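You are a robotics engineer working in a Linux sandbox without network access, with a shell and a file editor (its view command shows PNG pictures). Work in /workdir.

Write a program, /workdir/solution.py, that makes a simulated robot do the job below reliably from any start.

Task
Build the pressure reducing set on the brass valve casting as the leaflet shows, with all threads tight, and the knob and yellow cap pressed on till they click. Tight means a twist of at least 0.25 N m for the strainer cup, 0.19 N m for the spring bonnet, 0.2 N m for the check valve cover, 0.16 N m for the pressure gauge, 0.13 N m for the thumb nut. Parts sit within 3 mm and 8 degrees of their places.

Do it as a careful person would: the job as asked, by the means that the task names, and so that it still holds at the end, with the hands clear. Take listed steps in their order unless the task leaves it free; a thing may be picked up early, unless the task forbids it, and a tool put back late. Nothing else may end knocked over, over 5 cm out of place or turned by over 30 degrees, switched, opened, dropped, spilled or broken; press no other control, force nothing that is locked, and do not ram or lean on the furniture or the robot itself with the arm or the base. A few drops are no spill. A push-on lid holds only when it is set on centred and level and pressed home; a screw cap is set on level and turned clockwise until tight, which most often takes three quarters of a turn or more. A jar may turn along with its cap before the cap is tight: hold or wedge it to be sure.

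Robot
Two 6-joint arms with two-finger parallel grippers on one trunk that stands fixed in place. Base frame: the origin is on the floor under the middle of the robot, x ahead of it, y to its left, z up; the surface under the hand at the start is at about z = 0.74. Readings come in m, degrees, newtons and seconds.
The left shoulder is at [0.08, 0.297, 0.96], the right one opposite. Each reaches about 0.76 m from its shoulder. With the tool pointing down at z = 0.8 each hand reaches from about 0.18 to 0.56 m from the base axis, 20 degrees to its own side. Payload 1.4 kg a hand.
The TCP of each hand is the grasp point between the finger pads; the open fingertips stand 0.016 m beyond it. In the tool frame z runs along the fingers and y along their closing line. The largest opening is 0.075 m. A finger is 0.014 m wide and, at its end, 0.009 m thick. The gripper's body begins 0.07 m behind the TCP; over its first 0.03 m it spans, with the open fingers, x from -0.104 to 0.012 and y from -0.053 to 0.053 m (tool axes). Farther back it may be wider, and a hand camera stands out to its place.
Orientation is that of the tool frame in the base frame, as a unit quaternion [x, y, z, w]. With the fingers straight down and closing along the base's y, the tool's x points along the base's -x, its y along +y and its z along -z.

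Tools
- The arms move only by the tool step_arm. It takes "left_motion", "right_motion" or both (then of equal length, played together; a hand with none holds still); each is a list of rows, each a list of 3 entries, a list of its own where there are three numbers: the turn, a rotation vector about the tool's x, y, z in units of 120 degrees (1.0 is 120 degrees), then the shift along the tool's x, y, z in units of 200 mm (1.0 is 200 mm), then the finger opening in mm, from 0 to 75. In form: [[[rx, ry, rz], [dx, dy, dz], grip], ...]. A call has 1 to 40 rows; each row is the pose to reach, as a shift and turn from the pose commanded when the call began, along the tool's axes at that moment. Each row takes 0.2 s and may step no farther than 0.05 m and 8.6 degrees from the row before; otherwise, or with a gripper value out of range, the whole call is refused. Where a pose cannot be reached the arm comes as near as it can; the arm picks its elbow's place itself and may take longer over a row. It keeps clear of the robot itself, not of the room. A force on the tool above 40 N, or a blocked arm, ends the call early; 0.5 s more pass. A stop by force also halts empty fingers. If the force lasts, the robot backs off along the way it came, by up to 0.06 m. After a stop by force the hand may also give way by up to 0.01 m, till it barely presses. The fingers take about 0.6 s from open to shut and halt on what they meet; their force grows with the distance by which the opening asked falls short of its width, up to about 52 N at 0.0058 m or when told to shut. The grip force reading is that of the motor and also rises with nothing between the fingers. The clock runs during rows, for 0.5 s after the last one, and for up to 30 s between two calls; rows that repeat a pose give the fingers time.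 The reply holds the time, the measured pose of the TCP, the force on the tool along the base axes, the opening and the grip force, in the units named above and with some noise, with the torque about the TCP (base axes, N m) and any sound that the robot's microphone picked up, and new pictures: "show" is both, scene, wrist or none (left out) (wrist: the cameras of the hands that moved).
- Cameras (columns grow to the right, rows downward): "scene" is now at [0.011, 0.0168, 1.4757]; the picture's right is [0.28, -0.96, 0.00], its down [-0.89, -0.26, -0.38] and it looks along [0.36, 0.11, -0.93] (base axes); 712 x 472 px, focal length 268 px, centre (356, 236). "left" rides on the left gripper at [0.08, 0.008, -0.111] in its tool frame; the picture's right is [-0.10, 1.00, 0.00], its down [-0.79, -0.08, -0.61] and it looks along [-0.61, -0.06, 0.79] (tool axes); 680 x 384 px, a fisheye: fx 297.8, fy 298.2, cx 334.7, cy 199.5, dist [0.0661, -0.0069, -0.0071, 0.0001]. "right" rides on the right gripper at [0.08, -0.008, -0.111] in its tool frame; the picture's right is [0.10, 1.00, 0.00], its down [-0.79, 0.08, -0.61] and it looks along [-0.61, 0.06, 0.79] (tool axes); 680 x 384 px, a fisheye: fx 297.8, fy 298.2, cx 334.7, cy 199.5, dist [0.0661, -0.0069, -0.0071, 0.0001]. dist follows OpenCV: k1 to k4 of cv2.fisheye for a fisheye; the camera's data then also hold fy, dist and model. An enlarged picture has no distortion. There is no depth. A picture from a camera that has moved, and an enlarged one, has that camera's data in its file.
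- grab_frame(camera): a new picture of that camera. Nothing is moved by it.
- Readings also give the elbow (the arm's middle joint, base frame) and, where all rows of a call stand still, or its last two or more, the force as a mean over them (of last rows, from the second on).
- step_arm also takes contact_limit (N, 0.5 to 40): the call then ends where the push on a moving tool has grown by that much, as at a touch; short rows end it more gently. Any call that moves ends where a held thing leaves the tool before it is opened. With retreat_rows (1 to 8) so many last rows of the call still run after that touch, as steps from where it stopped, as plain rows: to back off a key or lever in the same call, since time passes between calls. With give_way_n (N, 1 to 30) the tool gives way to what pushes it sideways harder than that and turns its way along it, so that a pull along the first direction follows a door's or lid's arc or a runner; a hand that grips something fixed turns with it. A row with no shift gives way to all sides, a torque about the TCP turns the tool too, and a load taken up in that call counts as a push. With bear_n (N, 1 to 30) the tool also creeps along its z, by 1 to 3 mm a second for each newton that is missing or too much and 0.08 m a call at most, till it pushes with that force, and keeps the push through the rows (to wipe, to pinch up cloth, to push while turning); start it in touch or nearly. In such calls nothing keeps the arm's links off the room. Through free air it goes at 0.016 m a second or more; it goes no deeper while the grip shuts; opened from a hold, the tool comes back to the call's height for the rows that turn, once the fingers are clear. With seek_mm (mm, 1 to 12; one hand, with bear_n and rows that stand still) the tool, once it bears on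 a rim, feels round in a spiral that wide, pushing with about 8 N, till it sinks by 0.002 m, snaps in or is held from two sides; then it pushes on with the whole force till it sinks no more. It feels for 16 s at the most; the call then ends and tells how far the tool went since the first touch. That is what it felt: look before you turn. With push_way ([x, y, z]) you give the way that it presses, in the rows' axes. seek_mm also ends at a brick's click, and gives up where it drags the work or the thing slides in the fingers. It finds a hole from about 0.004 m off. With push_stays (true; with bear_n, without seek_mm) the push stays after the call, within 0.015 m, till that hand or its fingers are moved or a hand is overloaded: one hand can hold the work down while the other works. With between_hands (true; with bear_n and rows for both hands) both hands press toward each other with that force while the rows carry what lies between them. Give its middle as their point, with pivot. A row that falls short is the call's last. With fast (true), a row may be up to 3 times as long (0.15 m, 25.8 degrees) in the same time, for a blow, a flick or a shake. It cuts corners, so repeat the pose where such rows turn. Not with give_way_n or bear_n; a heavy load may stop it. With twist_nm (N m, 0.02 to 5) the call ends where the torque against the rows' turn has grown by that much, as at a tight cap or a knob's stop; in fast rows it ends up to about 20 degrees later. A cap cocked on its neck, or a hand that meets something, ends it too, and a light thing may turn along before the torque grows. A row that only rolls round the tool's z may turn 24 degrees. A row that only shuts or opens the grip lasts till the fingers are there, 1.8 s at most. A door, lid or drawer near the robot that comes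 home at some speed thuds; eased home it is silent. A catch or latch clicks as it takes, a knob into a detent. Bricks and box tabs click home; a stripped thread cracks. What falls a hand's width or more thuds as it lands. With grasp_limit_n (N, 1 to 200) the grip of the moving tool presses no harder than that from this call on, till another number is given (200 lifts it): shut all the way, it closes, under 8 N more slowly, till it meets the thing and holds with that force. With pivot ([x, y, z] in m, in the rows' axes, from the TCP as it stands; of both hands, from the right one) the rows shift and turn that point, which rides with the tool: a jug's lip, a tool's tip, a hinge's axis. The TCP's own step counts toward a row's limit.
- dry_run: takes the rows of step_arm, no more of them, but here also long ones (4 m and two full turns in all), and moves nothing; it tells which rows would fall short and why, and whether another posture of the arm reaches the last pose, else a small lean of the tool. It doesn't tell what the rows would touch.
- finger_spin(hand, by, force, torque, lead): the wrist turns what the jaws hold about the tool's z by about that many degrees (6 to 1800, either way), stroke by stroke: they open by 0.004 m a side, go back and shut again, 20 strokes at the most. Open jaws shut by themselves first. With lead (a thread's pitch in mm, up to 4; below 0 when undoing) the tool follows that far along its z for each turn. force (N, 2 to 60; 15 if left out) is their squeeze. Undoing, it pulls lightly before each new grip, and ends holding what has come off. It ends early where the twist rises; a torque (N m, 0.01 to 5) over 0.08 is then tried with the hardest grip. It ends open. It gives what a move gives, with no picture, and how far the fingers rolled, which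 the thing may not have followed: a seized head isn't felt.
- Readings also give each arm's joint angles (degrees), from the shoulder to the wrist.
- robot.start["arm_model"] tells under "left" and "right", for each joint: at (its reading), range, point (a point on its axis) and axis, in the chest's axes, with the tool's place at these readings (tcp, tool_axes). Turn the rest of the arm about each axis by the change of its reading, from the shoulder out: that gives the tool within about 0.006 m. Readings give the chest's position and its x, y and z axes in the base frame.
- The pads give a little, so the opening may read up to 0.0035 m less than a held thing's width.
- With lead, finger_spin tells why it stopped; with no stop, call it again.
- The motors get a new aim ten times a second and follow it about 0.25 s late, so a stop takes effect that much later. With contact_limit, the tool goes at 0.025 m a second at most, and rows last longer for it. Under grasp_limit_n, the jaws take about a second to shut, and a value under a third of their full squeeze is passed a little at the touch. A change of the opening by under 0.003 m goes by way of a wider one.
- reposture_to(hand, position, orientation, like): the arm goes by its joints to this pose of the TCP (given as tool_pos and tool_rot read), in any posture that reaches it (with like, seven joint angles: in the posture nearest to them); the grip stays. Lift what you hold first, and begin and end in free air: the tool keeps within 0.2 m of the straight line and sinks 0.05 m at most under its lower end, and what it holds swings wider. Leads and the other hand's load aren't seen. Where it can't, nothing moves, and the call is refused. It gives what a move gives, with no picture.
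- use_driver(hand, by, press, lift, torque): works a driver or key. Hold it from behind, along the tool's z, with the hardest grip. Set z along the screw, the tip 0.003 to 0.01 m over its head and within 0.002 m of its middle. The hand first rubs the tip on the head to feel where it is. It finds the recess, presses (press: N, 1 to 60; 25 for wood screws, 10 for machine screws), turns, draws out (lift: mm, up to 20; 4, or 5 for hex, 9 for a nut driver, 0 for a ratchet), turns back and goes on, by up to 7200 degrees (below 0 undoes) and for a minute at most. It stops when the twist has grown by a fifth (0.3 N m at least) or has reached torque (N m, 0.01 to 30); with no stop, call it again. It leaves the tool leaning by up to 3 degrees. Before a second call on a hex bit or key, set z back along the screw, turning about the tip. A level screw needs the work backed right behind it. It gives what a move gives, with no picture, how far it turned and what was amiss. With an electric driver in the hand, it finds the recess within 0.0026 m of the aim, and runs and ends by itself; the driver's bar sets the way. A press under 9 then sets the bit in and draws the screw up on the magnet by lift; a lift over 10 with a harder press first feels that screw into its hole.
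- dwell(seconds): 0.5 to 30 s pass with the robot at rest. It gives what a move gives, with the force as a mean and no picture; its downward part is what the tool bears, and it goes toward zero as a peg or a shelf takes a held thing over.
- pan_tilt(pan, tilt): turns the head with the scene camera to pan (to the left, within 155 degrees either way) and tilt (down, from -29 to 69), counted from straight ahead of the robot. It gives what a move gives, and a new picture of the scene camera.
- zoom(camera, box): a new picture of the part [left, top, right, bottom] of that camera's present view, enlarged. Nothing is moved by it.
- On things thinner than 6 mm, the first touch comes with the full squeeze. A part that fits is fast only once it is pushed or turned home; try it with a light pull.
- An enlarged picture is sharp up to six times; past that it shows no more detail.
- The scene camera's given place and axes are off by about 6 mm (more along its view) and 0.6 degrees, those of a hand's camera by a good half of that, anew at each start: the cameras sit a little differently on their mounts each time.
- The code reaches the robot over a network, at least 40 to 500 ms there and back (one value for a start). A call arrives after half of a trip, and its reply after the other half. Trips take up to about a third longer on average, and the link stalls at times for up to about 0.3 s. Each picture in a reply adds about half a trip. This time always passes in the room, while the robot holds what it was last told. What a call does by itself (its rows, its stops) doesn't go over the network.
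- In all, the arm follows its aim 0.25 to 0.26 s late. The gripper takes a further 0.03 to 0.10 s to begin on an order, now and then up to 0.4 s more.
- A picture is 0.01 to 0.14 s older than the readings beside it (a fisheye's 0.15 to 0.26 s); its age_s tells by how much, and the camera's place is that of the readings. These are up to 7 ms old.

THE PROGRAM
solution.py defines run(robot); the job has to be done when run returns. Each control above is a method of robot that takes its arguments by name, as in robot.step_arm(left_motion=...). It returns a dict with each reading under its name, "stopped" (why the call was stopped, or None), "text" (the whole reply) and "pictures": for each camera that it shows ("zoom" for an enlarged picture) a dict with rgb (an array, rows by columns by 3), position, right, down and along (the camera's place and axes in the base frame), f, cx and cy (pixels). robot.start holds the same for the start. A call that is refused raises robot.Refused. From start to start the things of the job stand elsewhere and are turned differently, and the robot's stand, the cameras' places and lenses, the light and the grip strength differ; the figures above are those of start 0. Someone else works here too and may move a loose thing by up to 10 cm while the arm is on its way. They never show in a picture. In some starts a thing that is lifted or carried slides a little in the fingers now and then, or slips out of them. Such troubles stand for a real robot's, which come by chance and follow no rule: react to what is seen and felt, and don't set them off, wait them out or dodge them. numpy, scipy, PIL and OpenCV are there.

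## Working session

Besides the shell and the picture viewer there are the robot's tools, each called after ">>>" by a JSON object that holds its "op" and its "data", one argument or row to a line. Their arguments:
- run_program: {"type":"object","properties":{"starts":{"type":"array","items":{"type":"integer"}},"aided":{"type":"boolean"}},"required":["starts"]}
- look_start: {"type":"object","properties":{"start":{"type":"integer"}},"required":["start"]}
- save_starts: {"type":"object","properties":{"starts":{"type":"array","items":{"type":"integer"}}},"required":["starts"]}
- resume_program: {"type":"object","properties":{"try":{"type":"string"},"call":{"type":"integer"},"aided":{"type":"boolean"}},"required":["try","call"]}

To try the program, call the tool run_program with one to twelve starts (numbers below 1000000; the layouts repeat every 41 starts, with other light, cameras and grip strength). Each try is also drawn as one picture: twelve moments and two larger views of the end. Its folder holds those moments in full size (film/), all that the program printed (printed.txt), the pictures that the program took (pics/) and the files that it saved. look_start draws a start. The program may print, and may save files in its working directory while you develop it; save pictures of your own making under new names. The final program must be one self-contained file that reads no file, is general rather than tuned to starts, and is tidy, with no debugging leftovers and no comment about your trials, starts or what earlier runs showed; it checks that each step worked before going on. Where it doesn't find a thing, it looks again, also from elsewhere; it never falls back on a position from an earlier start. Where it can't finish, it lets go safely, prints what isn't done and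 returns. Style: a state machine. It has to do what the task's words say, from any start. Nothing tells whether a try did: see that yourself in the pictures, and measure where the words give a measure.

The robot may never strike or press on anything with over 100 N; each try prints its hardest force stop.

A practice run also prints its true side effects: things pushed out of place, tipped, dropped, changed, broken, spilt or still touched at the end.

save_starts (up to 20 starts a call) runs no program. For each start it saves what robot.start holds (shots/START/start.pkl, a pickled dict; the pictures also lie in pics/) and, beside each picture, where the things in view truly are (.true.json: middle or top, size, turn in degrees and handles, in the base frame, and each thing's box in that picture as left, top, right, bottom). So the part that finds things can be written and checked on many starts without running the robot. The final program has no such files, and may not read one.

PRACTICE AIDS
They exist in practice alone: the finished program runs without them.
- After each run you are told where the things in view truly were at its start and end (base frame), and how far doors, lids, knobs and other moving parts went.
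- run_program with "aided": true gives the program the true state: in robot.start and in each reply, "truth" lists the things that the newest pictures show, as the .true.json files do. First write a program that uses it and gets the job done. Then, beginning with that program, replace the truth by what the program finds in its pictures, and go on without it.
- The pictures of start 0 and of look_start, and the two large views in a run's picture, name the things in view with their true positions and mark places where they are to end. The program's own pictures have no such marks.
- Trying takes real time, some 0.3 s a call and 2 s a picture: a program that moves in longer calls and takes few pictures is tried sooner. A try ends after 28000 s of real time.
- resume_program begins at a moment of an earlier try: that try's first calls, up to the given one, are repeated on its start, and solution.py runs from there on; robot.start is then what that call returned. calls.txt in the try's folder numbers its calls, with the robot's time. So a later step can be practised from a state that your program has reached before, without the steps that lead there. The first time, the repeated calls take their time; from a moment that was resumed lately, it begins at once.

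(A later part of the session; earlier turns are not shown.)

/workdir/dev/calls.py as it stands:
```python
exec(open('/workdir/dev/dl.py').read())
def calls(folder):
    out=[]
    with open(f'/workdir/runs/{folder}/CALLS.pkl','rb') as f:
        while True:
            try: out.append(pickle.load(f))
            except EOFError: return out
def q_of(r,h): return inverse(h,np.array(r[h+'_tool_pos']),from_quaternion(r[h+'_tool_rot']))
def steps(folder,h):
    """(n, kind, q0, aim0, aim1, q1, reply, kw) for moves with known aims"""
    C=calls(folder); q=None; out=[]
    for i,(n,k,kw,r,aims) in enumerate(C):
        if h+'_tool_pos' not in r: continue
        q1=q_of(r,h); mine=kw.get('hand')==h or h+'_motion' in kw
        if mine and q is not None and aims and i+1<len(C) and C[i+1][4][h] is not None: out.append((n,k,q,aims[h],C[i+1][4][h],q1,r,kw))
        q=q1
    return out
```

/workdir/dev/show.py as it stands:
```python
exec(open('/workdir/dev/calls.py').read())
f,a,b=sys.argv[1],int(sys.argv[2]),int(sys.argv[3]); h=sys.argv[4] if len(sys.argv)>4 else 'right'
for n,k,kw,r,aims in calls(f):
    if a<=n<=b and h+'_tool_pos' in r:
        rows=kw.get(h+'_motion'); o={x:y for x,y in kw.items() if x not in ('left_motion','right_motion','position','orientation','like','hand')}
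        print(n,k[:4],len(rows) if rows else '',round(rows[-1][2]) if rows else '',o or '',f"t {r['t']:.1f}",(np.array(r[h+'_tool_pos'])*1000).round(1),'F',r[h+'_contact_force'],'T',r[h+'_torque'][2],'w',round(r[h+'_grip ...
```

```bash
cd /workdir && cat src/l_fit.py; sed -n 95,131p src/e_kit.py
```

```text
# ---------------------------------------------------------------- fitting parts to the casting

class Fitting:
    """Sets a part in its place with the right hand, and makes it fast."""

    SHIFTS = np.array([0, -0.9, 0.9, 0, 0, 0]) * MM

    def __init__(self, hands, kind):
        self.hands, self.rig, self.scene, self.arm, self.kind = hands, hands.rig, hands.scene, hands.right, kind
        self.site = self.R = self.offset = self.yaw = self.on = self.back = None
        self.arrived = self.engaged = self.fast = self.sought = False
        self.screwed, self.tries, self.retakes = 0.0, 0, 0

    def plan(self, held, width):
        self.site = Site(self.scene, self.kind)
        self.hands.make_way("right", self.site.at(0))
        cost, self.yaw, self.on, self.back = self.site.plan(held, width)
        if not np.isfinite(cost):
            raise Trouble(f"there is no room to fit the {self.kind.name}")
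        self.align(held)

    def align(self, held):
        """Turns the tool so that the part stands upright; each try is aimed a little otherwise."""
        self.R = self.site.turn_for(held, self.yaw)
        self.offset = held.p + [self.kind.aside + self.SHIFTS[self.tries % len(self.SHIFTS)], 0, 0]

    def within_reach(self):
        """Cuts the tool's turns down to what the arm reaches; tells whether enough is left."""
        def reaches(turn):
            return all(self.arm.reaches(*self.pose(z, turn), 0.5 * DEG) for z in (self.kind.seat, self.kind.start))

        self.on, self.back = ([0.0, *itertools.takewhile(reaches, np.linspace(0, end, int(abs(end) / 0.04) + 1))][-1]
                              for end in (self.on, self.back))
        return self.back - self.on > 24 * DEG if self.kind.fix == "screw" else self.arm.reaches(
            *self.pose(self.kind.start), 0.3 * DEG)

    def pose(self, z, turn=0.0):
        """The tool's pose with the part's foot at this height."""
        R = rot_z(turn) @ self.R
        return self.site.at(z) - R @ self.offset, R

    def foot(self):
        p, R = self.arm.pose
        return (p + R @ self.offset - self.site.at(0))[2]

    def look(self):
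        """Finds the hand, the part in it and the port anew."""
        hands = self.hands
        wide = self.rig.hand_view("right")[0]
        if hands.look_at_held() < 0.15:
            raise Trouble(f"the {self.kind.name} does not lie right in the fingers")
        self.scene.look_at_casting(self.arm, wide, self.site.at(self.kind.mouth), [hands.carried()])
        self.align(hands.held)

    def run(self):
        """Fits the part that is in the hand."""
        self.plan(self.hands.held, self.hands.width)
        for _ in self.SHIFTS:
            self.hands.travel(self.arm, *self.pose(self.site.top + 16 * MM))
            self.arrived, aimed = True, self.pose(0)[0]
            self.look()
            if norm(self.pose(0)[0] - aimed) > 10 * MM or not self.within_reach():
                self.plan(self.hands.held, self.hands.width)
            elif self.enter() and self.fasten():
                return self.let_go()
            else:
                self.withdraw()
        raise Trouble(f"the {self.kind.name} did not go in")

    def withdraw(self):
        self.screwed, self.engaged, self.fast = 0.0, False, False
        self.tries += 1
        self.arm.relax()
        self.hands.rise(self.arm, max(self.site.top + 16 * MM - self.foot(), 0))

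    def retake(self, part):
        """Takes hold of a part that sits unfinished at its port, and works it home or fits it anew."""
        hands, kind, width = self.hands, self.kind, fitting_width(self.kind)
        p, R = self.pose((part.p - self.site.at(0))[2])
        hands.travel(self.arm, p + UP * (hands.clearance(part, p) + 15 * MM), R, grip=width + 10)
        self.rig.hand_view("right")
        hands.close_on(kind, part, Stance(self.arm, p, R, width, width + 10))
        self.scene.fitted.remove(kind.name)
        self.retakes += 1
        begun = (self.engaged or self.entered()) if kind.fix else self.retakes % 2 and self.sink(kind.start)
        if begun and self.fasten():
            return self.let_go()
        self.withdraw()
        return self.run()

    # ---- setting in

    def line_up(self, z, lead):
        """Comes down to just above a height, with the part over the port's middle."""
        for within in np.array([0.7, 0.7, 0.8, 1.0, 1.2]) * MM:
            for height in np.arange(lead, 1.9 * MM, -2.5 * MM):
                self.arm.creep(self.arm.solve_near(*self.pose(z + height)))
            if norm((self.arm.pose[0] - self.pose(z)[0])[:2]) < within:
                break

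    def sink(self, z):
        """Lowers the part in stages too short to press hard; tells whether it got there."""
        while self.foot() > z + 2 * MM:
            was = self.foot()
            goal = max(z - 1 * MM, was - 9 * MM)
            self.arm.move(*self.pose(goal), step=0.003)
            if was - self.foot() < 0.45 * (was - goal):
                return False
        return True

    def entered(self, share=0.4):
        self.hands.check_hold(self.arm)
        return self.foot() < self.kind.start + min(share * (self.kind.mouth - self.kind.start), 3 * MM)

    def enter(self):
        """Sets the part in, feeling for the way where it stalls; a flat ring, which that would cock, only at last."""
        kind, top = self.kind, self.site.top
        flat = kind.height < 0.4 * kind.diameter
        self.arm.clicked = False
        self.line_up(top, 9.5 * MM)
        if top > kind.mouth + 10 * MM and self.sink(kind.mouth + 10 * MM):
            self.line_up(kind.mouth, 7 * MM)
        self.sink(kind.start)
        if not self.entered(0.15 if kind.fix == "screw" else 0.4) and (self.tries > 2 or not flat):
            self.arm.stay(3, bear_n=8, seek_mm=8, push_way=(-UP @ self.R).tolist())
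        return self.entered() or self.arm.clicked or (kind.fix == "screw" and self.foot() < kind.mouth - 2.5 * MM)

    def let_go(self):
        kind, arm = self.kind, self.arm
        arm.relax()
        if not kind.fix and self.foot() < kind.start - 2 * MM:
            p, R = arm.pose
            arm.creep(arm.solve_near(p + UP * (kind.start - self.foot()), R))
        self.scene.fitted.append(kind.name)
        self.hands.release(self.hands.width + 7, TABLE_Z + max(kind.start + kind.height, self.site.top))

    # ---- making fast

    def fasten(self):
        self.engaged = True
        self.fast = {"screw": self.screw, "click": self.press, None: lambda: True}[self.kind.fix]()
        return self.fast

    def press(self):
        for force in (9, 15, 22, 28):
            if not self.arm.clicked:
                self.arm.stay(6, bear_n=force)
        return self.arm.clicked

    def turned(self):
        turn = azimuth((self.arm.pose[1] @ self.R.T)[:, 0])
        middle = (self.on + self.back) / 2
        return middle + wrap(turn - middle)

    def stroke(self, last, z, step=7.5 * DEG, **options):
        """Turns the tool about the port; gives the clockwise turn made and whether it was stopped."""
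        first = self.turned()
        turns = np.linspace(first, last, int(abs(last - first) / step) + 2)[1:]
        reply = self.arm.play_path([self.arm.solve(*self.pose(z, turn)) for turn in turns], **options)
        return first - self.turned(), bool(reply["stopped"])

    def regrip(self, turn, z):
        if self.arm.aim is None:
            self.arm.relax()
        self.arm.stay(grip=self.hands.width + 8)
        self.stroke(turn, z, 16 * DEG, fast=True)
        self.arm.approach(*self.pose(z, turn), (1, 1, 2.5))
        self.arm.stay(grip=0)
        self.hands.check_hold(self.arm)

    def screw(self):
        """Turns the part down its thread and tightens it; undoes it again where it jams.

        One that seems tight too soon is tried again from another side, as the hand may have met something.
        """
        kind, jams, stopped, early = self.kind, 0, False, -np.inf
        full = (kind.start - kind.seat) / kind.pitch * 2 * np.pi
        if not self.screwed and self.turned() - self.on < min(70 * DEG, (self.back - self.on) - 5 * DEG):
            self.stroke(self.back, kind.start, bear_n=4)
        while self.screwed < full + 600 * DEG:
            z = max(kind.start - kind.pitch * self.screwed / (2 * np.pi), kind.seat)
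            before, left = self.screwed, full - 70 * DEG - self.screwed
            if self.screwed and self.turned() - self.on < 22 * DEG:
                self.regrip(self.back, z)
            if left > (180 if stopped else 15) * DEG:
                push = dict(bear_n=4) if self.screwed < 90 * DEG else {}
                made, stopped = self.stroke(max(self.on, self.turned() - left), z, twist_nm=0.24, **push)
                self.screwed += made
            elif not self.tighten():
                stopped = False
            elif self.screwed > full - 15 * DEG or self.screwed < early + 12 * DEG:
                return True
            else:
                early, stopped = self.screwed, True
                far_back = self.back - self.turned() > 20 * DEG
                self.regrip(self.back if far_back else min(self.on + 25 * DEG, self.back), z)
            jams = jams + 1 if self.screwed - before < 10 * DEG else 0
            if jams > (2 if left > 0 else 5):
                self.unscrew(self.screwed + 180 * DEG, z)
                return False
        raise Trouble(f"the {kind.name} turns without getting tight")

    def unscrew(self, angle, z):
        while angle > 0:
            if self.back - self.turned() < 22 * DEG:
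                self.regrip(self.on, z)
            made = -self.stroke(self.back, z)[0]
            if made < 5 * DEG:
                raise Trouble(f"the {self.kind.name} is jammed")
            angle, z = angle - made, min(z + self.kind.pitch * made / (2 * np.pi), self.kind.start)

    def tighten(self):
        """Twists a short way by small steps, bearing down so that the casting stays put; tells whether it is tight."""
        arm, torque, readings, twist, effort = self.arm, self.kind.torque, [0.0], 0.0, 0
        push = np.interp(torque, [0.13, 0.2, 0.25], [11.7, 18, 26])
        arm.stay(6, bear_n=push)
        first, place, slid = self.turned(), arm.pose[0], False
        while twist < torque + 0.25 and effort < 25 and self.turned() > self.on - 4 * DEG and not slid:
            free = len(readings) > 2 and readings[-1] < 0.16
            if free and first - self.turned() > 50 * DEG:
                break
            arm.twist((4 if free else 1.5) * DEG, bear_n=push)
            readings.append(arm.torque[2])
            twist, effort = max(np.mean(readings[-2:]), readings[-1] - 0.1), effort + (0.2 if free else 1)
            slid = not free and norm((arm.pose[0] - place)[:2]) > 6 * MM
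        arm.relax()
        if slid:
            self.scene.casting_slid(arm.pose[0] - place)
        self.screwed += first - self.turned()
        return twist > torque + (0.22 if effort < 25 else 0.12)

    # ---- checking

    def inspect(self, leeway=0.0):
        """With the empty hand above the port: the part as it is seen to sit there, or None."""
        arm, kind, site, scene = self.arm, self.kind, self.site, self.scene
        arm.stay(grip=OPEN)
        scene.look_at_casting(arm, self.rig.hand_view("right")[0], site.at(kind.mouth), [])
        view = self.rig.hand_zoom("right", site.part(kind.seat).middle, site.part(0).size + 15 * MM)
        others = [scene.casting, *scene.built(set(KINDS) - {kind.name}), *fingers_at(*arm.pose, arm.width)]
        needed = kind.plain - self.fast * (0.25 if kind.fix else leeway)
        level = [site.part(z) for z in np.arange(kind.seat, kind.mouth + 2 * MM, 3 * MM)]
        cocked = [part.turned(part.middle + UP * 10 * MM, rot(heading(way * DEG) * 13 * DEG))
                  for part in level[1:] for way in range(0, 360, 45) if kind.height < kind.diameter and not kind.fix]
        for guesses, shift, turn, reach, least in ((level, 0.4, 0.03, 1.5, needed), (cocked, 1, 0.08, 2, kind.plain)):
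            fits = [refine(guess, [view], np.array([shift, shift, 2]) * MM, [turn, turn, 0.05], (reach, 1, 0.6), others)
                    for guess in guesses]
            part, share = max(fits, key=lambda fit: fit[1] + 0.03 * (fit is fits[0]), default=(None, 0))
            if share > least:
                return part
        return None

    def inspect_again(self):
        """Comes back to the port, and looks from another side."""
        self.plan(Site(self.scene, self.kind).best_hold(), fitting_width(self.kind))
        self.within_reach()
        turn = np.clip(max(self.on, self.back, key=abs), -35 * DEG, 35 * DEG)
        height = self.hands.clearance(self.site.part(self.kind.mouth), self.pose(0)[0])
        self.hands.travel(self.arm, *self.pose(height + 15 * MM, turn), grip=OPEN)
        return self.inspect(0.2 if self.sought else 0.1)

    def is_done(self, part):
        return (part is not None and (self.fast or not self.kind.fix)
                and part.p[2] < self.site.at(self.kind.seat + 4 * MM)[2] and angle_between(part.axis, UP) < 6 * DEG)
        return self.points[:, 2].max()

    @cached_property
    def diameter(self):
        return 2 * self.points[:, 1].max()

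    @cached_property
    def lies(self):
        """The tilts at which the part can rest, upright first, each with how far off it may be let go."""
        tilts = np.arange(-1, 182) * DEG
        section = (self.points.mean(0) - self.points)[:, 1:]
        bends = np.diff(np.sign(np.diff(np.max(section @ [np.sin(tilts), np.cos(tilts)], 0))))
        lows, peaks = tilts[1:-1][bends > 0], tilts[1:-1][bends < 0]
        slacks = [np.min(peaks[peaks > low] - low, initial=np.pi / 2) / 2 for low in lows]
        return [(low, 3 * DEG if self.top_heavy and not low else slack)
                for low, slack in zip(lows, slacks) if slack > 4 * DEG]


KINDS = {kind.name: kind for kind in (
    Kind("cup seal", "strainer", 42, 43, 55.5, 0, 0.4, 0.7, either_way=True),
    Kind("strainer mesh", "strainer", 37, 38, 55.5, 38, -0.8, 0.5, either_way=True),
    Kind("strainer cup", "strainer", 46, 50.5, 55.5, 36, -0.9, 0.55, "screw", 0.25),
    Kind("reducer cartridge", "reducer", 37, 42, 53.5, 27, 0.4, 0.65),
    Kind("diaphragm", "reducer", 53, 59, 70, 7, 0.6, 0.76),
    Kind("slip ring", "reducer", 57, 58.5, 65, 5.5, 0.6, 0.78, either_way=True),
    Kind("coil spring", "reducer", 57, 58, 68, 22, -1.0, 0.43, either_way=True),
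    Kind("spring plate", "reducer", 91, 91.5, 97, 12, -0.4, 0.76),
    Kind("spring bonnet", "reducer", 53, 57.5, 65, 43, -0.6, 0.6, "screw", 0.19),
    Kind("setting knob", "reducer", 115, 118, 126, 3, 0.5, 0.6, "click"),
    Kind("fibre washer", "check", 49, 50.5, 61.5, 0, 1.1, 0.8, either_way=True),
    Kind("check valve", "check", 37, 40, 61.5, 26, 0.8, 0.55),
    Kind("check valve cover", "check", 53, 57.5, 61.5, 4, 1.0, 0.55, "screw", 0.2),
    Kind("test point cap", "test", 44, 47, 55.4, 8, 1.2, 0.6, "click"),
    Kind("pressure gauge", "gauge", 40, 44.5, 51.5, 27, 0.3, 0.6, "screw", 0.16, top_heavy=True),
    Kind("stop lever", "stem", 48, 49, 65.6, 1, -0.2, 0.6),
    Kind("thumb nut", "stem", 56, 62, 65.6, 6, -0.3, 0.6, "screw", 0.13, pitch=1.0))}
```

```bash
cd /workdir && python3 dev/show.py 035_start84 1380 1423 right | cut -c1-200; for f in runs/03[2-5]_start*/OUT.txt; do echo -n "$(echo $f | cut -d/ -f2) "; sed -n '/== thumb nut/,$p' $f | grep -E "enter|fasten" | sed -e 's/start 62 n [0-9]*//; s/\[ [0-9 -]*\]\(True\|False\)/ \1/g' | tr -s ' ' | tr '\n' '|' | cut -c1-110; echo; done | grep enter | head -50
```

```text
1380 repo    t 2063.4 [402.7 -16.1 778. ] F [-0.5, 0.3, 0.2] T -0.01 w 34.8 0.1 roll 2.4  
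1381 step 1 0  t 2064.6 [403.1 -16.5 777.9] F [0.5, -0.5, 0.1] T -0.04 w 18.7 50.8 roll 2.4  
1382 step 3 0  t 2066.0 [402.9 -16.7 805.5] F [0.1, 0.2, -2.0] T -0.01 w 18.7 51.0 roll 2.2  
1384 step 7 0  t 2068.6 [ 344.9 -204.4  844.6] F [3.7, 4.3, -1.0] T -0.08 w 18.7 50.5 roll -63.7  
1385 dwel   {'seconds': 0.5} t 2069.9 [ 344.1 -204.9  844.1] F [1.8, 1.1, -0.9] T -0.07 w 18.7 51.2 roll -63.7  
1387 dwel   {'seconds': 0.5} t 2072.4 [ 344.1 -205.   844.1] F [1.1, 1.4, -1.4] T -0.03 w 18.7 51.1 roll -63.7  
1389 dwel   {'seconds': 0.5} t 2074.2 [ 344.1 -205.1  844.1] F [2.3, 1.5, -0.5] T -0.04 w 18.7 51.0 roll -63.7  
1391 repo    t 2076.4 [ 344.9 -206.4  839. ] F [-0.2, 1.8, 2.4] T -0.06 w 18.7 50.8 roll -63.8  
1392 repo    t 2077.4 [ 342.7 -207.3  832.6] F [-2.7, -1.0, 1.3] T 0.03 w 18.7 51.3 roll -63.8  
1393 repo    t 2078.4 [ 341.7 -207.   830.6] F [-4.5, -2.7, 0.7] T 0.02 w 18.7 51.0 roll -63.8  
1394 repo    t 2079.4 [ 344.2 -206.2  830.3] F [-1.5, -1.3, 0.6] T 0.01 w 18.7 51.2 roll -63.8  
1395 step 3 0  t 2080.8 [ 346.  -204.7  826.3] F [2.6, 0.7, 5.2] T 0.08 w 18.7 50.8 roll -63.5  
1396 step 3 0 {'bear_n': 8, 'seek_mm': 8, 'push_way': [-0.005105676756127117, 0.0015486068692014726, 0.9999857668395217]} t 2098.0 [ 343.6 -203.3  825.9] F [-1.4, -3.8, 8.9] T 0.03 w 18.7 51.0 roll -6
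1397 repo    t 2099.0 [ 344.8 -204.7  826.8] F [1.1, 0.1, 1.4] T -0.04 w 18.7 51.3 roll -61.4  
1398 step 3 0  t 2100.4 [ 345.6 -203.4  844.3] F [-0.2, 0.0, -1.3] T 0.03 w 18.7 51.3 roll -61.4  
1399 step 1 0  t 2101.4 [ 343.4 -204.8  843.5] F [-6.5, -0.7, -0.7] T 0.0 w 18.7 51.4 roll -63.5  
1400 dwel   {'seconds': 0.5} t 2102.7 [ 343.4 -205.1  843.5] F [-4.9, -0.5, -0.1] T -0.04 w 18.7 51.6 roll -63.5  
1402 dwel   {'seconds': 0.5} t 2105.1 [ 343.6 -205.1  843.6] F [-2.8, -0.5, -0.2] T -0.03 w 18.7 50.6 roll -63.5  
1404 dwel   {'seconds': 0.5} t 2107.0 [ 343.8 -205.1  843.6] F [-3.2, -0.1, 0.3] T -0.02 w 18.7 51.5 roll -63.5  
1406 repo    t 2109.1 [ 345.  -207.   837.4] F [1.0, 0.2, 2.1] T 0.0 w 18.7 51.4 roll -63.8  
1407 repo    t 2110.1 [ 342.4 -208.5  834.2] F [0.7, 1.4, 1.4] T 0.0 w 18.7 51.1 roll -64.3  
1408 repo    t 2111.1 [ 344.3 -207.3  832.9] F [1.0, -0.5, 1.3] T 0.01 w 18.7 51.6 roll -64.0  
1409 repo    t 2112.2 [ 342.9 -207.6  829. ] F [0.3, 0.5, 0.8] T 0.05 w 18.7 51.1 roll -63.8  
1410 repo    t 2113.2 [ 341.7 -207.4  835.4] F [-0.8, -1.7, -3.2] T 0.09 w 18.7 51.2 roll -63.8  
1411 repo    t 2114.2 [ 345.3 -205.8  837.9] F [2.9, 0.1, -1.7] T 0.0 w 18.7 50.8 roll -63.8  
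1412 repo    t 2115.2 [ 345.2 -205.7  835. ] F [0.5, -0.4, 2.1] T 0.02 w 18.7 50.8 roll -63.8  
1413 repo    t 2116.3 [ 343.2 -207.4  829. ] F [0.7, -0.4, 1.0] T 0.0 w 18.7 50.9 roll -63.8  
1414 step 2 0  t 2117.5 [ 342.9 -207.6  826.5] F [1.5, 0.9, 6.0] T -0.02 w 18.7 50.9 roll -63.8  
1415 step 3 0 {'bear_n': 8, 'seek_mm': 8, 'push_way': [-0.005721388610223205, 0.002434011109505486, 0.9999806704643291]} t 2134.7 [ 340.6 -205.   825.3] F [-1.2, -3.5, 7.9] T 0.02 w 18.7 50.8 roll -61
1416 repo    t 2135.8 [ 341.8 -206.2  826.7] F [-1.7, -0.3, 1.2] T -0.03 w 18.7 51.4 roll -61.2  
1417 step 15 0 {'twist_nm': 0.24, 'bear_n': 4} t 2141.2 [ 341.5 -203.2  827.6] F [3.5, 1.8, 5.6] T 0.1 w 18.7 51.3 roll 25.2  
1418 repo    t 2142.2 [ 340.8 -203.   828. ] F [-0.1, 0.5, 0.4] T 0.02 w 18.7 50.3 roll 25.2  
1419 step 1 27  t 2143.4 [ 340.9 -203.1  827.9] F [-1.1, -0.2, -0.2] T -0.02 w 26.4 0.1 roll 25.2  thud
1420 step 11 27 {'fast': True} t 2146.4 [ 346.6 -205.6  824.4] F [3.5, 2.5, -0.4] T -0.01 w 26.4 0.1 roll -113.7  thud
1421 repo    t 2147.4 [ 345.8 -206.1  824.1] F [1.8, 1.9, -2.0] T 0.0 w 26.4 0.0 roll -113.7  
1422 step 1 0  t 2148.6 [ 345.8 -206.1  824. ] F [-0.1, 0.9, -0.8] T -0.03 w 0.0 39.4 roll -114.1  
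1423 repo    t 2149.6 [ 345.9 -206.2  824. ] F [-0.2, -0.4, 0.0] T 0.01 w 0.0 39.8 roll -114.1  
032_start31  enter True L[ 0.8 -0. 69.7] S[ 0.9 -0.6 61.9] | fasten True 75 130 130 130 130 130 130 130 130 130 130 129 13
032_start32  enter True L[-0.4 -0.1 69.1] S[-0.7 -0.4 61.3] | fasten True 99 148 148 148 147 147 148 148 147 148 147 147 1
032_start33  enter True L[-0.1 -0.6 67.9] S[-0.3 0.5 61.9] | fasten True 100 155 155 155 155 155 155 155 154 155 154 155 1
032_start34  enter True L[-0.5 0.4 67.2] S[ 0. 0.2 61.8] | fasten True -48 108 110 110 109 110 110 110 110 110 110 110 110
032_start35  enter True L[ 0.1 -0. 69.3] S[ 0.1 0.3 61.9] | fasten True 105 160 160 160 160 160 160 160 160 160 160 160 16
032_start36  enter True L[-0.4 -0.4 67.1] S[ 0.3 0.1 62. ] | fasten True 105 165 165 165 165 165 164 165 165 165 165 165 1
032_start37  enter True L[ 0.1 -0.1 68.7] S[-0.6 0.3 64.5] E[ 2.1 -0.2 58.8] | fasten True 83 135 135 135 135 135 135 135 
032_start38  enter True L[ 0.5 -0.3 69.9] S[-0.1 0.1 61.6] | fasten True 110 150 150 150 150 150 150 150 150 150 150 150 1
032_start39  enter True L[-0.1 -0. 68.9] S[ 1.5 -0.3 65.4] E[ 0.3 -2.3 59.2] | fasten True 85 145 145 145 145 145 145 145 
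032_start40  enter True L[ 0.3 -0.2 67.7] S[-0.1 0.6 62. ] | fasten True 100 155 155 155 155 155 155 155 155 155 155 155 1
032_start70  enter True L[-1. 0.4 66.7] S[ 0.1 -0.1 61.5] | fasten True 50 50 50 50 50 49 50 50 50 50 50 50 50 50 50 50 50
033_start41  enter True L[ 0.1 0.5 69.6] S[-0.5 -0.1 61.1] | fasten True 105 165 165 165 165 165 165 165 165 165 165 165 1
033_start43  enter True L[-0.3 -0.6 66.5] S[-0.1 0.8 62.2] | fasten True 99 155 155 155 155 155 155 155 155 155 155 155 15
033_start44  enter True L[-0.1 0. 68.1] S[ 0.1 0.2 61.3] | fasten True 100 160 160 160 160 160 160 160 160 160 160 160 160
033_start45  enter True L[ 0. -0.6 67.8] S[-0.1 0.1 62.8] E[ 0. -0.1 57.8] | fasten True 98 155 155 155 154 155 155 155 15
033_start46  enter True L[-0.3 -0. 67.5] S[-0.6 -0.3 65.1] E[ 0.9 0.1 59. ] | fasten True 118 175 175 175 175 175 175 175 
033_start47  enter True L[ 0.5 -0.1 67.9] S[ 0. 0.2 63.8] E[-1.1 1.8 57.4] | fasten True 105 155 155 155 155 155 155 155 1
033_start48  enter True L[ 0.6 0.4 67.4] S[ 0.3 -0.2 61.6] | fasten True 85 135 135 135 135 135 135 134 135 134 135 135 13
033_start49  enter True L[ 0. 0.1 68.6] S[ 0.5 0. 63.2] E[-0.5 2.6 57.6] | fasten True 105 160 159 160 160 160 160 160 160
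033_start52  enter True L[-0.5 -0.2 67.3] S[ 0.2 0.1 61.7] | fasten True 100 165 165 165 165 165 165 165 165 165 165 165 1
033_start58  enter True L[ 0.6 0.2 68. ] S[ 0.5 -0.4 62.4] | fasten True 60 60 60 60 60 60 60 60 60 60 60 60 59 60 60 60 6
033_start61  enter True L[-0.7 -0.4 65.9] S[ 0.2 -0.6 63.8] E[-0.2 0.2 57.9] | fasten False -54 77 80 80 80 80 80 80 80 [-
033_start71  enter True L[-0.4 -0.5 66.4] S[ 0. 1.4 61.8] | fasten True 125 180 180 180 180 179 180 180 180 180 180 167 Tr
035_start50  enter True L[ 0.3 -0.1 67.2] S[ 0.7 0.5 62.2] | fasten True 85 140 140 140 140 139 140 140 140 140 140 140 14
035_start51  enter True L[-0.2 0. 68.3] S[ 0.2 0.5 61.5] | fasten True 100 160 160 160 160 160 160 160 160 160 160 160 160
035_start53  enter True L[-0.2 -0.5 66.8] S[-0.8 1.1 60.8] | fasten True 95 125 125 125 125 125 125 125 125 125 125 125 12
035_start54  enter True L[-0.3 0.1 67.1] S[ 0.6 -0.1 61.5] | fasten True -52 122 125 125 125 125 125 125 124 125 125 125 1
035_start55  enter True L[-0.2 0.6 67.3] S[-0. -0.2 61.8] | fasten False -49 89 90 90 90 90 90 90 90 90 90 90 90 90 90 90 
035_start56  enter True L[ 0.3 -0.3 68.8] S[-0. 0.4 65.3] E[ 1.6 -3.2 60.5] | fasten True 95 120 120 120 120 120 119 120 1
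035_start57  enter True L[-0.7 -0.5 66.5] S[-0.3 0.9 61.1] | fasten True 100 150 150 150 150 150 150 150 150 150 150 150 1
035_start59  enter True L[-0.1 -0.3 66.6] S[ 0.2 0.2 64.6] E[-0.8 1.2 56. ] | fasten True 148 190 190 190 190 190 190 190 
035_start60  enter True L[-0.6 -0. 67. ] S[-0.2 0.2 61.9] | fasten True -16 76 80 80 80 80 80 79 80 80 80 80 80 80 80 80 8
035_start62  enter True L[ 0. -0.5 67.6] S[-0.4 -0.4 63.9] E[ 0.5 -0. 56.3] | fasten True 111 125 125 125 125 125 125 125 
035_start63  enter True L[-0. 0.5 67.5] S[ 0.3 -0. 62.3] | fasten True 100 155 155 155 155 154 155 155 155 155 155 155 155
035_start84  enter False L[ 0. -0.6 67.9] S[ 2.1 0.6 64. ] E[ 1.1 1.1 63.6] | enter True L[-0.7 -0.2 66.6] S[-1. -0.4 64.1
```

```bash
cd /workdir && rm -f tmp/m.png; ls runs/035_start84/pics | awk -F_ '$1>=1384 && $1<=1455' | grep png | tr '\n' ' '; cat dev/v1.py | head -20; python3 dev/v1.py 035_start84:1388 035_start84:1390 035_start84:1403 035_start84:1405; sed -n 1,75p runs/035_start84/OUT.txt | cut -c1-170
```

```text
1384_zoom.png 1386_zoom.png 1396_right.png 1398_zoom.png 1416_right.png 1418_zoom.png 1420_zoom.png 1433_right.png 1435_zoom.png 1437_zoom.png 1440_right.png 1442_zoom.png 1452_right.png 1454_zoom.png exec(open('/workdir/dev/rp.py').read())
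ims=[]
for a in sys.argv[1:]:
    f,n=a.split(':'); pm=picmap(f); n=max(k for k in pm if k<=int(n)); ims.append(label(fit(cv2.imread(pm[n])[:,:,::-1].copy(),600,339),f'{f} {n}'))
save('m',sheet(ims,2 if len(ims)<7 else 3))
SURVEY t 17 missing [] casting [ 335.63 -314.98] -90 sh 0.52 tilted {} mem 275
== cup seal t 86
  look l cup seal mat 1 c1.03 [0.85] moved [-0.09  0.23  0.06] tilt 0 None n 61
    closed at [ 0.97 -0.33 -1.08]
  pick l cup seal c 2.3 lean 0 at [0.31 0.22] w 43/41.7 ok True t 105
  put [ 0.35 -0.04  0.75] q 0
  look r cup seal mat 1 c0.61 s1.11 [0.78] moved [ 4.5   5.66 -0.84] tilt 0 None n 86
  pick r cup seal c 1.0 lean 0 at [ 0.35 -0.04] w 43/59.1 ok False t 128
  look r cup seal mat 1 c1.07 s1.07 [0.85] moved [-0.63  0.77  0.13] tilt 0 None n 91
!! fetch no way was found to take the cup seal as it lay t 138 n 91 None
Setback in fetch: no way was found to take the cup seal as it lay
SURVEY t 158 missing [] casting [ 335.63 -315.  ] -90 sh 0.53 tilted {} mem 342
  look r cup seal mat 1 c1.09 s1.09 [0.86] moved [-0.05 -0.76  0.14] tilt 0 None n 116
!! fetch no way was found to take the cup seal as it lay t 171 n 116 None
Setback in fetch: no way was found to take the cup seal as it lay
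SURVEY t 191 missing [] casting [ 335.62 -315.  ] -90 sh 0.53 tilted {} mem 342
  look r cup seal mat 1 c1.10 s1.07 [0.85] moved [ 0.11 -0.25  0.17] tilt 0 None n 141
    closed at [ 0.51  0.11 -0.56]
  pick r cup seal c 1.0 lean 0 at [ 0.35 -0.04] w 43/41.8 ok True t 218
    yaw 70 span -45 60 d 279
    held [0.64, 0.41, 0.31] d [-0.78 -0.56 -0.  ] axis [ 1.11 -0.35]
    port mat 1 [0.56] moved [ 0.54 -0.28] 0.1
    enter False L[-0.1 -0.1 57.3] S[-0.3 -0.  49.5]  start 43 n 179
    held [0.57, 0.43, 0.38] d [-0.08 -0.52 -0.01] axis [ 4.78 -0.19]
    port mat 1 [0.58] moved [-0.55  0.08] -0.0
    enter False L[-0.7  0.1 57.3] S[ 0.3 -0.2 49.4]  start 43 n 194
    held [0.57, 0.43, 0.38] d [-0.16 -0.46 -0.01] axis [ 6.5  -0.17]
    port mat 1 [0.59] moved [0.28 0.17] 0.1
    enter True L[ 0.1  0.3 57.5] S[ 0.2 -0.2 42.2]  start 43 n 209
    port mat 1 [0.57] moved [-0.23 -0.07] -0.0
    SEEN dz 0.6 tilt 1 sh 0.89 TRUE None  t 293 n 219
== strainer mesh t 293
  look l strainer mesh mat 1 c1.13 [0.7] moved [ 0.01  0.51 -0.03] tilt 0 None n 224
    closed at [-1.   -0.69 -0.75]
  pick l strainer mesh c 0.4 lean 0 at [0.45 0.22] w 23/22.8 ok True t 315
  put [ 0.35 -0.04  0.75] q 0
  look r strainer mesh mat 1 c0.68 s0.64 [0.73] moved [ 0.18 -0.44  0.06] tilt 0 None n 253
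    closed at [ 0.02 -0.31  0.42]
  pick r strainer mesh c 0.9 lean 0 at [ 0.35 -0.04] w 23/22.5 ok True t 348
    yaw 10 span -125 120 d 279
    held [0.65, 0.59, 0.55] d [-0.87 -0.4  -0.01] axis [1.78 0.02]
    port mat 1 f0.59 [0.44, 0.44, 0.31, 0.25, 0.33, 0.35] moved [0.08 0.48] -0.2
    enter True L[-0.8 -0.  57.1] S[ 0.9  0.1 37. ]  start 38 n 275
    port mat 1 [0.46] moved [0.28 0.08] -0.0
    SEEN dz 1.9 tilt 3 sh 0.78 TRUE None  t 380 n 285
== strainer cup t 380
  look l strainer cup mat 1 c1.02 s1.02 [0.77] moved [ 0.82  0.61 -0.01] tilt 0 None n 290
    closed at [-1.09  0.06  0.82]
  pick l strainer cup c 0.8 lean 0 at [0.51 0.19] w 39/38.0 ok True t 397
  put [ 0.35 -0.04  0.75] q 0
  look r strainer cup mat 1 c0.86 s0.84 [0.76] moved [-0.43 -0.36  0.07] tilt 0 None n 313
    closed at [-0.75 -0.37 -0.61]
  pick r strainer cup c 0.9 lean 0 at [ 0.35 -0.04] w 39/37.7 ok True t 430
    yaw 10 span -125 120 d 279
    held [0.71, 0.48, 0.36] d [-1.05  0.01 -0.  ] axis [ 0.82 -0.49]
    port mat 1 [0.46] moved [0.35 0.09] 0.0
    enter True L[ 0.2  0.2 99.4] S[-1.  -0.2 67.4] L[-0.5  0.  57.8] S[-0.1  0.1 49.1]  start 50 n 347
    fasten True 125 244 244 244 152 [ 8 8 12 11 11 9 5 10 11 10 9 8 9 10 ]False 1061 [ 7 8 3 11 12 16 21 22 27 29 34 35 41 42 50 56 ]True 1091 [ 2.4  3.2 45. ] F 2
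    port mat 1 [0.46] moved [1.29 0.58] -1.4
    SEEN dz 0.5 tilt 0 sh 0.77 TRUE None  t 605 n 413
== reducer cartridge t 605
  look r reducer cartridge mat 1 c0.99 s0.99 [0.91] moved [ 0.88 -0.17  0.04] tilt 0 None n 419
    closed at [-0.02  0.93  1.99]
  pick r reducer cartridge c 3.9 lean 0 at [0.35 0.16] w 12/10.2 ok True t 625
    yaw -5 span -120 40 d 277
    held [0.54, 0.41, 0.38] d [-1.13  0.27 -0.  ] axis [-0.73  0.01]
    port mat 1 [0.45] moved [-0.4   0.92] -0.2
    enter False L[-0.3  0.3 54.8] S[-0.9  0.3 46.7] E[-1.3  1.  46.6] start 42 n 446
    held [0.55, 0.43, 0.4] d [-0.34  0.08 -0.  ] axis [-1.09  0.01]
    port mat 1 f0.47 [0.44, 0.39, 0.26, 0.27, 0.37, 0.37] moved [-0.61  0.17] -0.2
    enter False L[-0.7  0.1 54.4] S[-0.2 -0.2 47. ] E[-0.6 -2.  46.7] start 42 n 471
    held [0.52, 0.4, 0.39] d [-0.19  0.1  -0.01] axis [-1.53  0.04]
    port mat 1 [0.46] moved [ 0.23 -0.27] 0.1
    enter False L[ 0.1 -0.3 56.1] S[-1.1  0.  46.9] E[-0.9 -1.7 46.8] start 42 n 492
    held [0.51, 0.4, 0.4, 0.35, 0.3, 0.36, 0.32, 0.41] d [ 0.13  0.09 -0.02] axis [-2.56  0.07]
```

View /workdir/tmp/m.png

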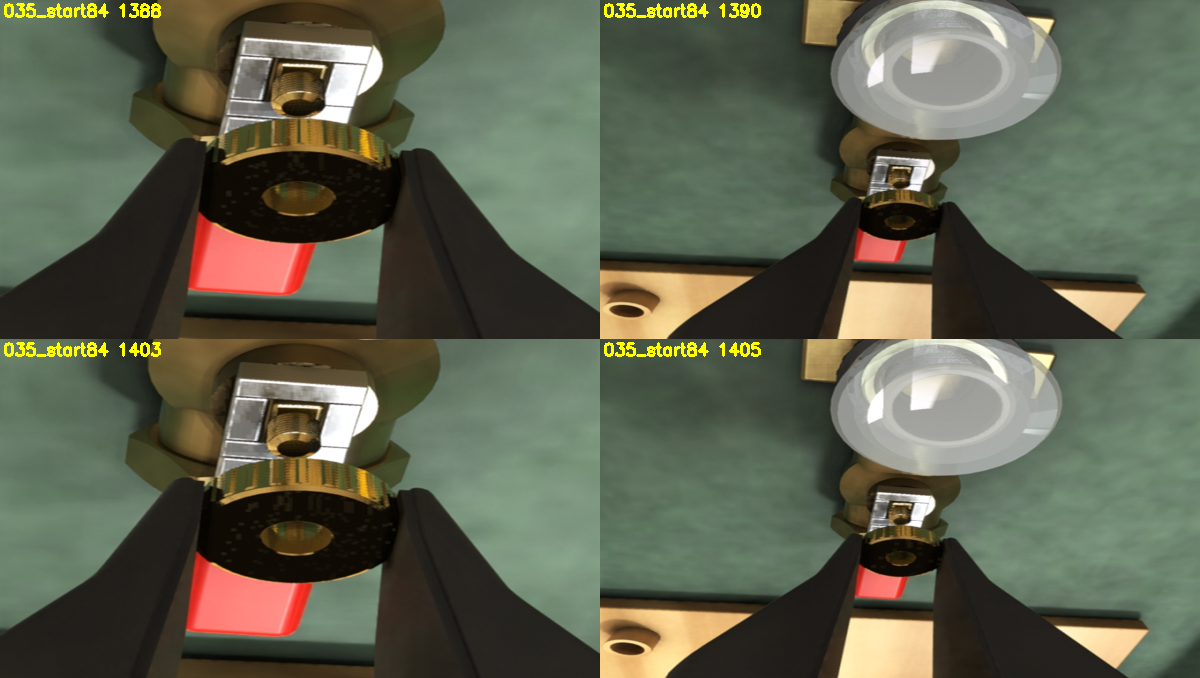

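```bash
cd /workdir && sed -n 76,200p runs/035_start84/OUT.txt | grep -E "==|enter|port|yaw|!!|SEEN" | cut -c1-150 | head -70; cat dev/rp.py | head -60; cat dev/w2.py | head -40
```

```text
    port mat 1 [0.48] moved [0.05 0.  ] 0.1
    enter False L[ 0.8 -0.1 57.3] S[-0.2 -0.2 47.3] E[-0.7  0.9 47.4] start 42 n 517
    port mat 1 [0.5] moved [0.38 0.09] -0.0
    enter False L[-0.5 -0.4 55.5] S[-1.4  0.1 47.3] E[-1.3 -1.1 47.4] start 42 n 534
    port mat 1 [0.48] moved [-0.35 -0.11] -0.2
    enter False L[ 0.1 -0.2 55.7] S[-1.   0.2 47.2] E[-1.1  1.1 47.3] start 42 n 551
!! fit the reducer cartridge did not go in t 865 n 553 None
    yaw -5 span -120 40 d 275
    port mat 1 f0.49 [0.43, 0.42, 0.27, 0.25, 0.37, 0.37] moved [0.8 0.4] 0.0
    enter True L[-0.5 -0.2 56.1] S[ 0.3 -0.2 40.3]  start 42 n 618
    port mat 1 f0.49 [0.43, 0.42, 0.26, 0.24, 0.35, 0.35] moved [-0.15 -0.07] -0.1
    SEEN dz 0.6 tilt 0 sh 0.86 TRUE None  t 958 n 628
== diaphragm t 958
    yaw -30 span -95 55 d 276
    port mat 1 f0.45 [0.42, 0.41, 0.26, 0.22, 0.27, 0.32] moved [-0.08 -0.24] -0.2
    enter True L[-0.1  0.4 72. ] S[ 0.1 -0.2 57.7]  start 59 n 656
    port mat 1 f0.47 [0.43, 0.44, 0.25, 0.2, 0.31, 0.29] moved [-0.64  0.31] 0.3
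    SEEN dz 1.8 tilt 0 sh 0.89 TRUE None  t 1013 n 666
== slip ring t 1013
    yaw -40 span -85 20 d 275
    port mat 1 [0.47] moved [ 0.6  -0.13] -0.0
    enter True L[-0.4  0.3 72.8] S[ 0.5 -0.1 57.2]  start 58 n 701
    port mat 1 [0.49] moved [ 0.81 -0.19] 0.0
    SEEN dz 0.9 tilt 0 sh 0.91 TRUE None  t 1068 n 711
== coil spring t 1068
    yaw -5 span -120 35 d 277
    port mat 1 [0.45] moved [-0.73  0.43] -0.4
    enter True L[-0.5  0.1 71.2] S[-0.1  0.3 56.9]  start 58 n 740
    port mat 1 [0.45] moved [ 0.33 -0.13] 0.1
    SEEN dz -0.1 tilt 1 sh 0.67 TRUE None  t 1116 n 750
== spring plate t 1116
    yaw -5 span -120 125 d 276
    port mat 1 f0.46 [0.42, 0.37, 0.24, 0.21, 0.31, 0.36] moved [-0.38 -0.06] -0.0
    enter True L[ 0.2 -0.  98.8] S[ 0.1  0.4 89.7]  start 92 n 791
    port mat 1 f0.50 [0.44, 0.42, 0.24, 0.21, 0.33, 0.36] moved [ 0.32 -0.08] 0.2
    SEEN dz -0.4 tilt 0 sh 0.96 TRUE None  t 1185 n 801
== spring bonnet t 1185
    yaw 55 span -180 65 d 276
    port mat 1 [0.61] moved [-0.61  0.04] 0.1
    enter True L[ -0.5  -0.3 112.2] S[-0.6 -0.2 72.6] L[-0.2 -0.3 66.2] S[ 0.6  0.7 57.2]  start 58 n 833
    port mat 1 [0.54] moved [ 0.73 -0.13] 0.1
    SEEN dz 1.0 tilt 0 sh 0.85 TRUE None  t 1354 n 896
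== setting knob t 1354
    yaw -5 span -120 125 d 276
    port mat 1 f0.50 [0.44, 0.42, 0.22, 0.19, 0.29, 0.3] moved [-0.04  0.28] -0.3
    enter True L[ -0.4  -0.2 127.7] S[  0.1   0.1 118.1]  start 118 n 925
    port mat 1 f0.49 [0.44, 0.43, 0.2, 0.2, 0.27, 0.31] moved [0.15 0.02] 0.0
    SEEN dz -0.0 tilt 0 sh 0.91 TRUE None  t 1408 n 936
== fibre washer t 1408
    yaw -55 span -80 10 d 283
    port mat 1 [0.59] moved [-0.53 -0.14] 0.2
    enter True L[-0.7  0.2 62.3] S[-0.3  0.  51.9]  start 50 n 967
    port mat 1 [0.51] moved [-0.19  0.07] 0.0
    SEEN dz 0.2 tilt 0 sh 0.93 TRUE None  t 1457 n 977
== check valve t 1457
    yaw -50 span -85 15 d 282
    port mat 1 [0.48] moved [ 1.04 -0.36] -0.0
    enter True L[ 0.  -0.1 64.3] S[-0.7  0.2 37.9]  start 40 n 1010
    port mat 1 [0.47] moved [-0.52 -0.12] -0.0
    SEEN dz -0.2 tilt 1 sh 0.86 TRUE None  t 1510 n 1020
== check valve cover t 1510
    yaw -60 span -75 15 d 283
    port mat 1 [0.63] moved [0.12 0.01] 0.0
    enter True L[ 0.6 -0.2 75.6] S[-1.6  0.3 68.8] L[-0.3  0.4 62.5] S[-0.2  0.6 57.5]  start 58 n 1063
    port mat 1 [0.55] moved [-0.43 -0.5 ] -0.3
    SEEN dz -0.3 tilt 1 sh 0.77 TRUE None  t 1752 n 1176
== test point cap t 1752
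    yaw -80 span -40 15 d 291
    port mat 1 [0.55] moved [0.84 0.07] -0.1
    enter True L[ 0.1  0.7 57.1] S[-0.4  0.2 47. ]  start 47 n 1207
"""replay helpers"""
exec(open('/workdir/dev/calls.py').read())
@lru_cache(maxsize=None)
def picmap(folder):
    ns=[n for n,k,*_ in calls(folder) if k in('grab_frame','zoom','pan_tilt')]
    fs=sorted((f for f in glob.glob(f'/workdir/runs/{folder}/pics/*.png') if not os.path.basename(f).startswith('000')),key=lambda f:int(os.path.basename(f).split('_')[0]))
    assert abs(len(ns)-len(fs))<2,(len(ns),len(fs)); return dict(zip(ns,fs))
def recs(folder): return pickle.load(open(f'/workdir/runs/{folder}/REC.pkl','rb'))
def view_of(folder,r,key):
    n,p,R=r['views'][key]; return load(picmap(folder)[n]).posed(p,R)
def fitted_of(r):
    c=Solid(CASTING,*r['casting']); return c,{n:Solid(SHAPES[n],[KINDS[n].port,0,KINDS[n].seat],rot_z(np.pi)).carried(c.p,c.R) for n in r['fitted']}
def draw(v,*solids,others=(),colours=((255,0,255),(255,255,0),(0,255,255),(255,80,0)),sp=2*MM):
    im=v.rgb.copy()
    for s,c in zip(solids,itertools.cycle(colours)):
        for u in np.clip(v.project(s.edges(v.p,sp,others)[0]),-99,9999): cv2.circle(im,(int(u[0]*16),int(u[1]*16)),14,c,-1,cv2.LINE_AA,4)
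    return im
def label(im,t): cv2.putText(im,t,(3,16),0,0.55,(255,255,0),2); return im
def fit(im,w=450,h=254): return cv2.resize(im,(w,h),interpolation=cv2.INTER_AREA)
class FakeArm:
    def __init__(s,hand,p,R,w): s.hand,s.pose,s.width=hand,(p,R),w
class FakeRig:
    def __init__(s,f,r): s.f,s.r=f,r
    def hand_view(s,*a): return view_of(s.f,s.r,'wide'),True
    def hand_zoom(s,*a): return view_of(s.f,s.r,'zoom')
def scene_of(f,r):
    S=object.__new__(Scene); S.rig=FakeRig(f,r); S.board=Board(*r['board']); S.casting=Solid(CASTING,*r['casting']); S.leaflet=r['leaflet'] and Solid(LEAFLET,*r['leaflet'])
    S.fitted=list(r['fitted']); S.loose={n:Solid(SHAPES[n],*v) for n,v in r['loose'].items()}
    S.pegs=[p.carried(S.board.centre,rot_z(S.board.yaw)) for p in PEGS]; S.reserved=[]; S.ruled_out=[]; return S
def head_sets(folder):
    """[(n, wide, tiles)] for each head survey of a run, with the corrected head pose"""
    pm=picmap(folder); ns=sorted(pm); out=[]; corr=None
    for i,n in enumerate(ns):
        if pm[n].endswith('scene.png') and i+12<len(ns):
            V=[load(pm[m]) for m in ns[i:i+13]]
            if corr is None: corr=fit_board(V[1:])
            V=[v.posed(v.p+UP*corr[1],corr[2]@v.R) for v in V]; yield ns[i+12],V[0],V[1:]
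"""Monte-Carlo of the fetch loop: w2.py seed count [rolled]"""
exec(open('/workdir/dev/off.py').read())
import time
FOLD=[f'027_start{s}' for s in (2,3,4,5,6,7,9,11,12,13)]
def hit(S,part,z0):
    sk=part.skin(3*MM)[0]
    if z0<BOARD_Z-MM and (S.board.outside(sk[sk[:,2]<BOARD_Z])<0).any(): return True
    if BODY.distance(sk).min()<0: return True
    return any(o.distance(sk).min()<0 for o in S.solids()+[S.leaflet] if o and norm(o.middle-part.middle)<o.size+part.size)
def case(seed,rolled):
    rng=np.random.default_rng(seed); f=FOLD[rng.integers(len(FOLD))]
    kinds=[k for k in KINDS.values() if not rolled or (k.round and len(k.lies)>2 and k.name not in('slip ring','spring plate'))]
    k=kinds[rng.integers(len(kinds))]; idx=list(KINDS).index(k.name)
    R=kept(f)['recs']; r=[r for r in R if r['tag'] in('survey','check') and len(r['fitted'])<=idx][-1]
    H=hands_at(f,r['n'],('survey','check')); S=H.scene; S.fitted=list(KINDS)[:idx]
    home=S.loose.get(k.name); S.loose={n:p for n,p in S.loose.items() if n not in S.fitted and n!=k.name}
    lie=(min(range(len(k.lies)),key=lambda i:abs(k.lies[i][0]-np.pi/2)) if rolled else rng.integers(len(k.lies)))
    if k.either_way and k.lies[lie][0]>3: lie=0
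    a=home.middle if home else S.board.centre; b=S.casting.at([k.port,0,0])
    while True:
        t=rng.random(); p=at_height(np.r_[a[:2],0]*(1-t)+b*t+heading(rng.random()*7)*rng.random()*0.1,0.8)
        if not(0.17<p[0]<0.6) or not S.board.in_work_area(p): continue
        Rr=rot_z(rng.random()*7)@rot([k.lies[lie][0],0,0]); part=Solid(k.shape,p-Rr@ball_of(k.shape)[0],Rr); part=S.settled(k,part,lie); z0=S.floor[cells_of(part.middle)]
        if z0>BOARD_Z+MM or (z0>TABLE_Z+MM and S.board.outside(part.middle)>-0.015) or hit(S,part,z0): continue
        if not rolled: break
        if z0>TABLE_Z+MM: continue
        way=rng.choice([-1,1]); ok=False
        for i in range(110):
            d=unit(cross(part.axis,UP))*way
            for turn in (0,3,-3,6,-6):
                q=part.turned(part.middle,rot_z(turn*DEG)); q=Solid(q.shape,q.p+d*MM*(1 if turn==0 else 0.4),q.R)
                if not hit(S,q,z0): part=q; break
            else: ok=True; break
        if ok: break
    S.loose[k.name]=part; return H,k,lie,f,rng
def loop(H,k,rng,log):
    S=H.scene
    for n in range(8):
        if H.final_grasp(k): return n
        for moved in itertools.chain([k],H.hemming(k)):
```

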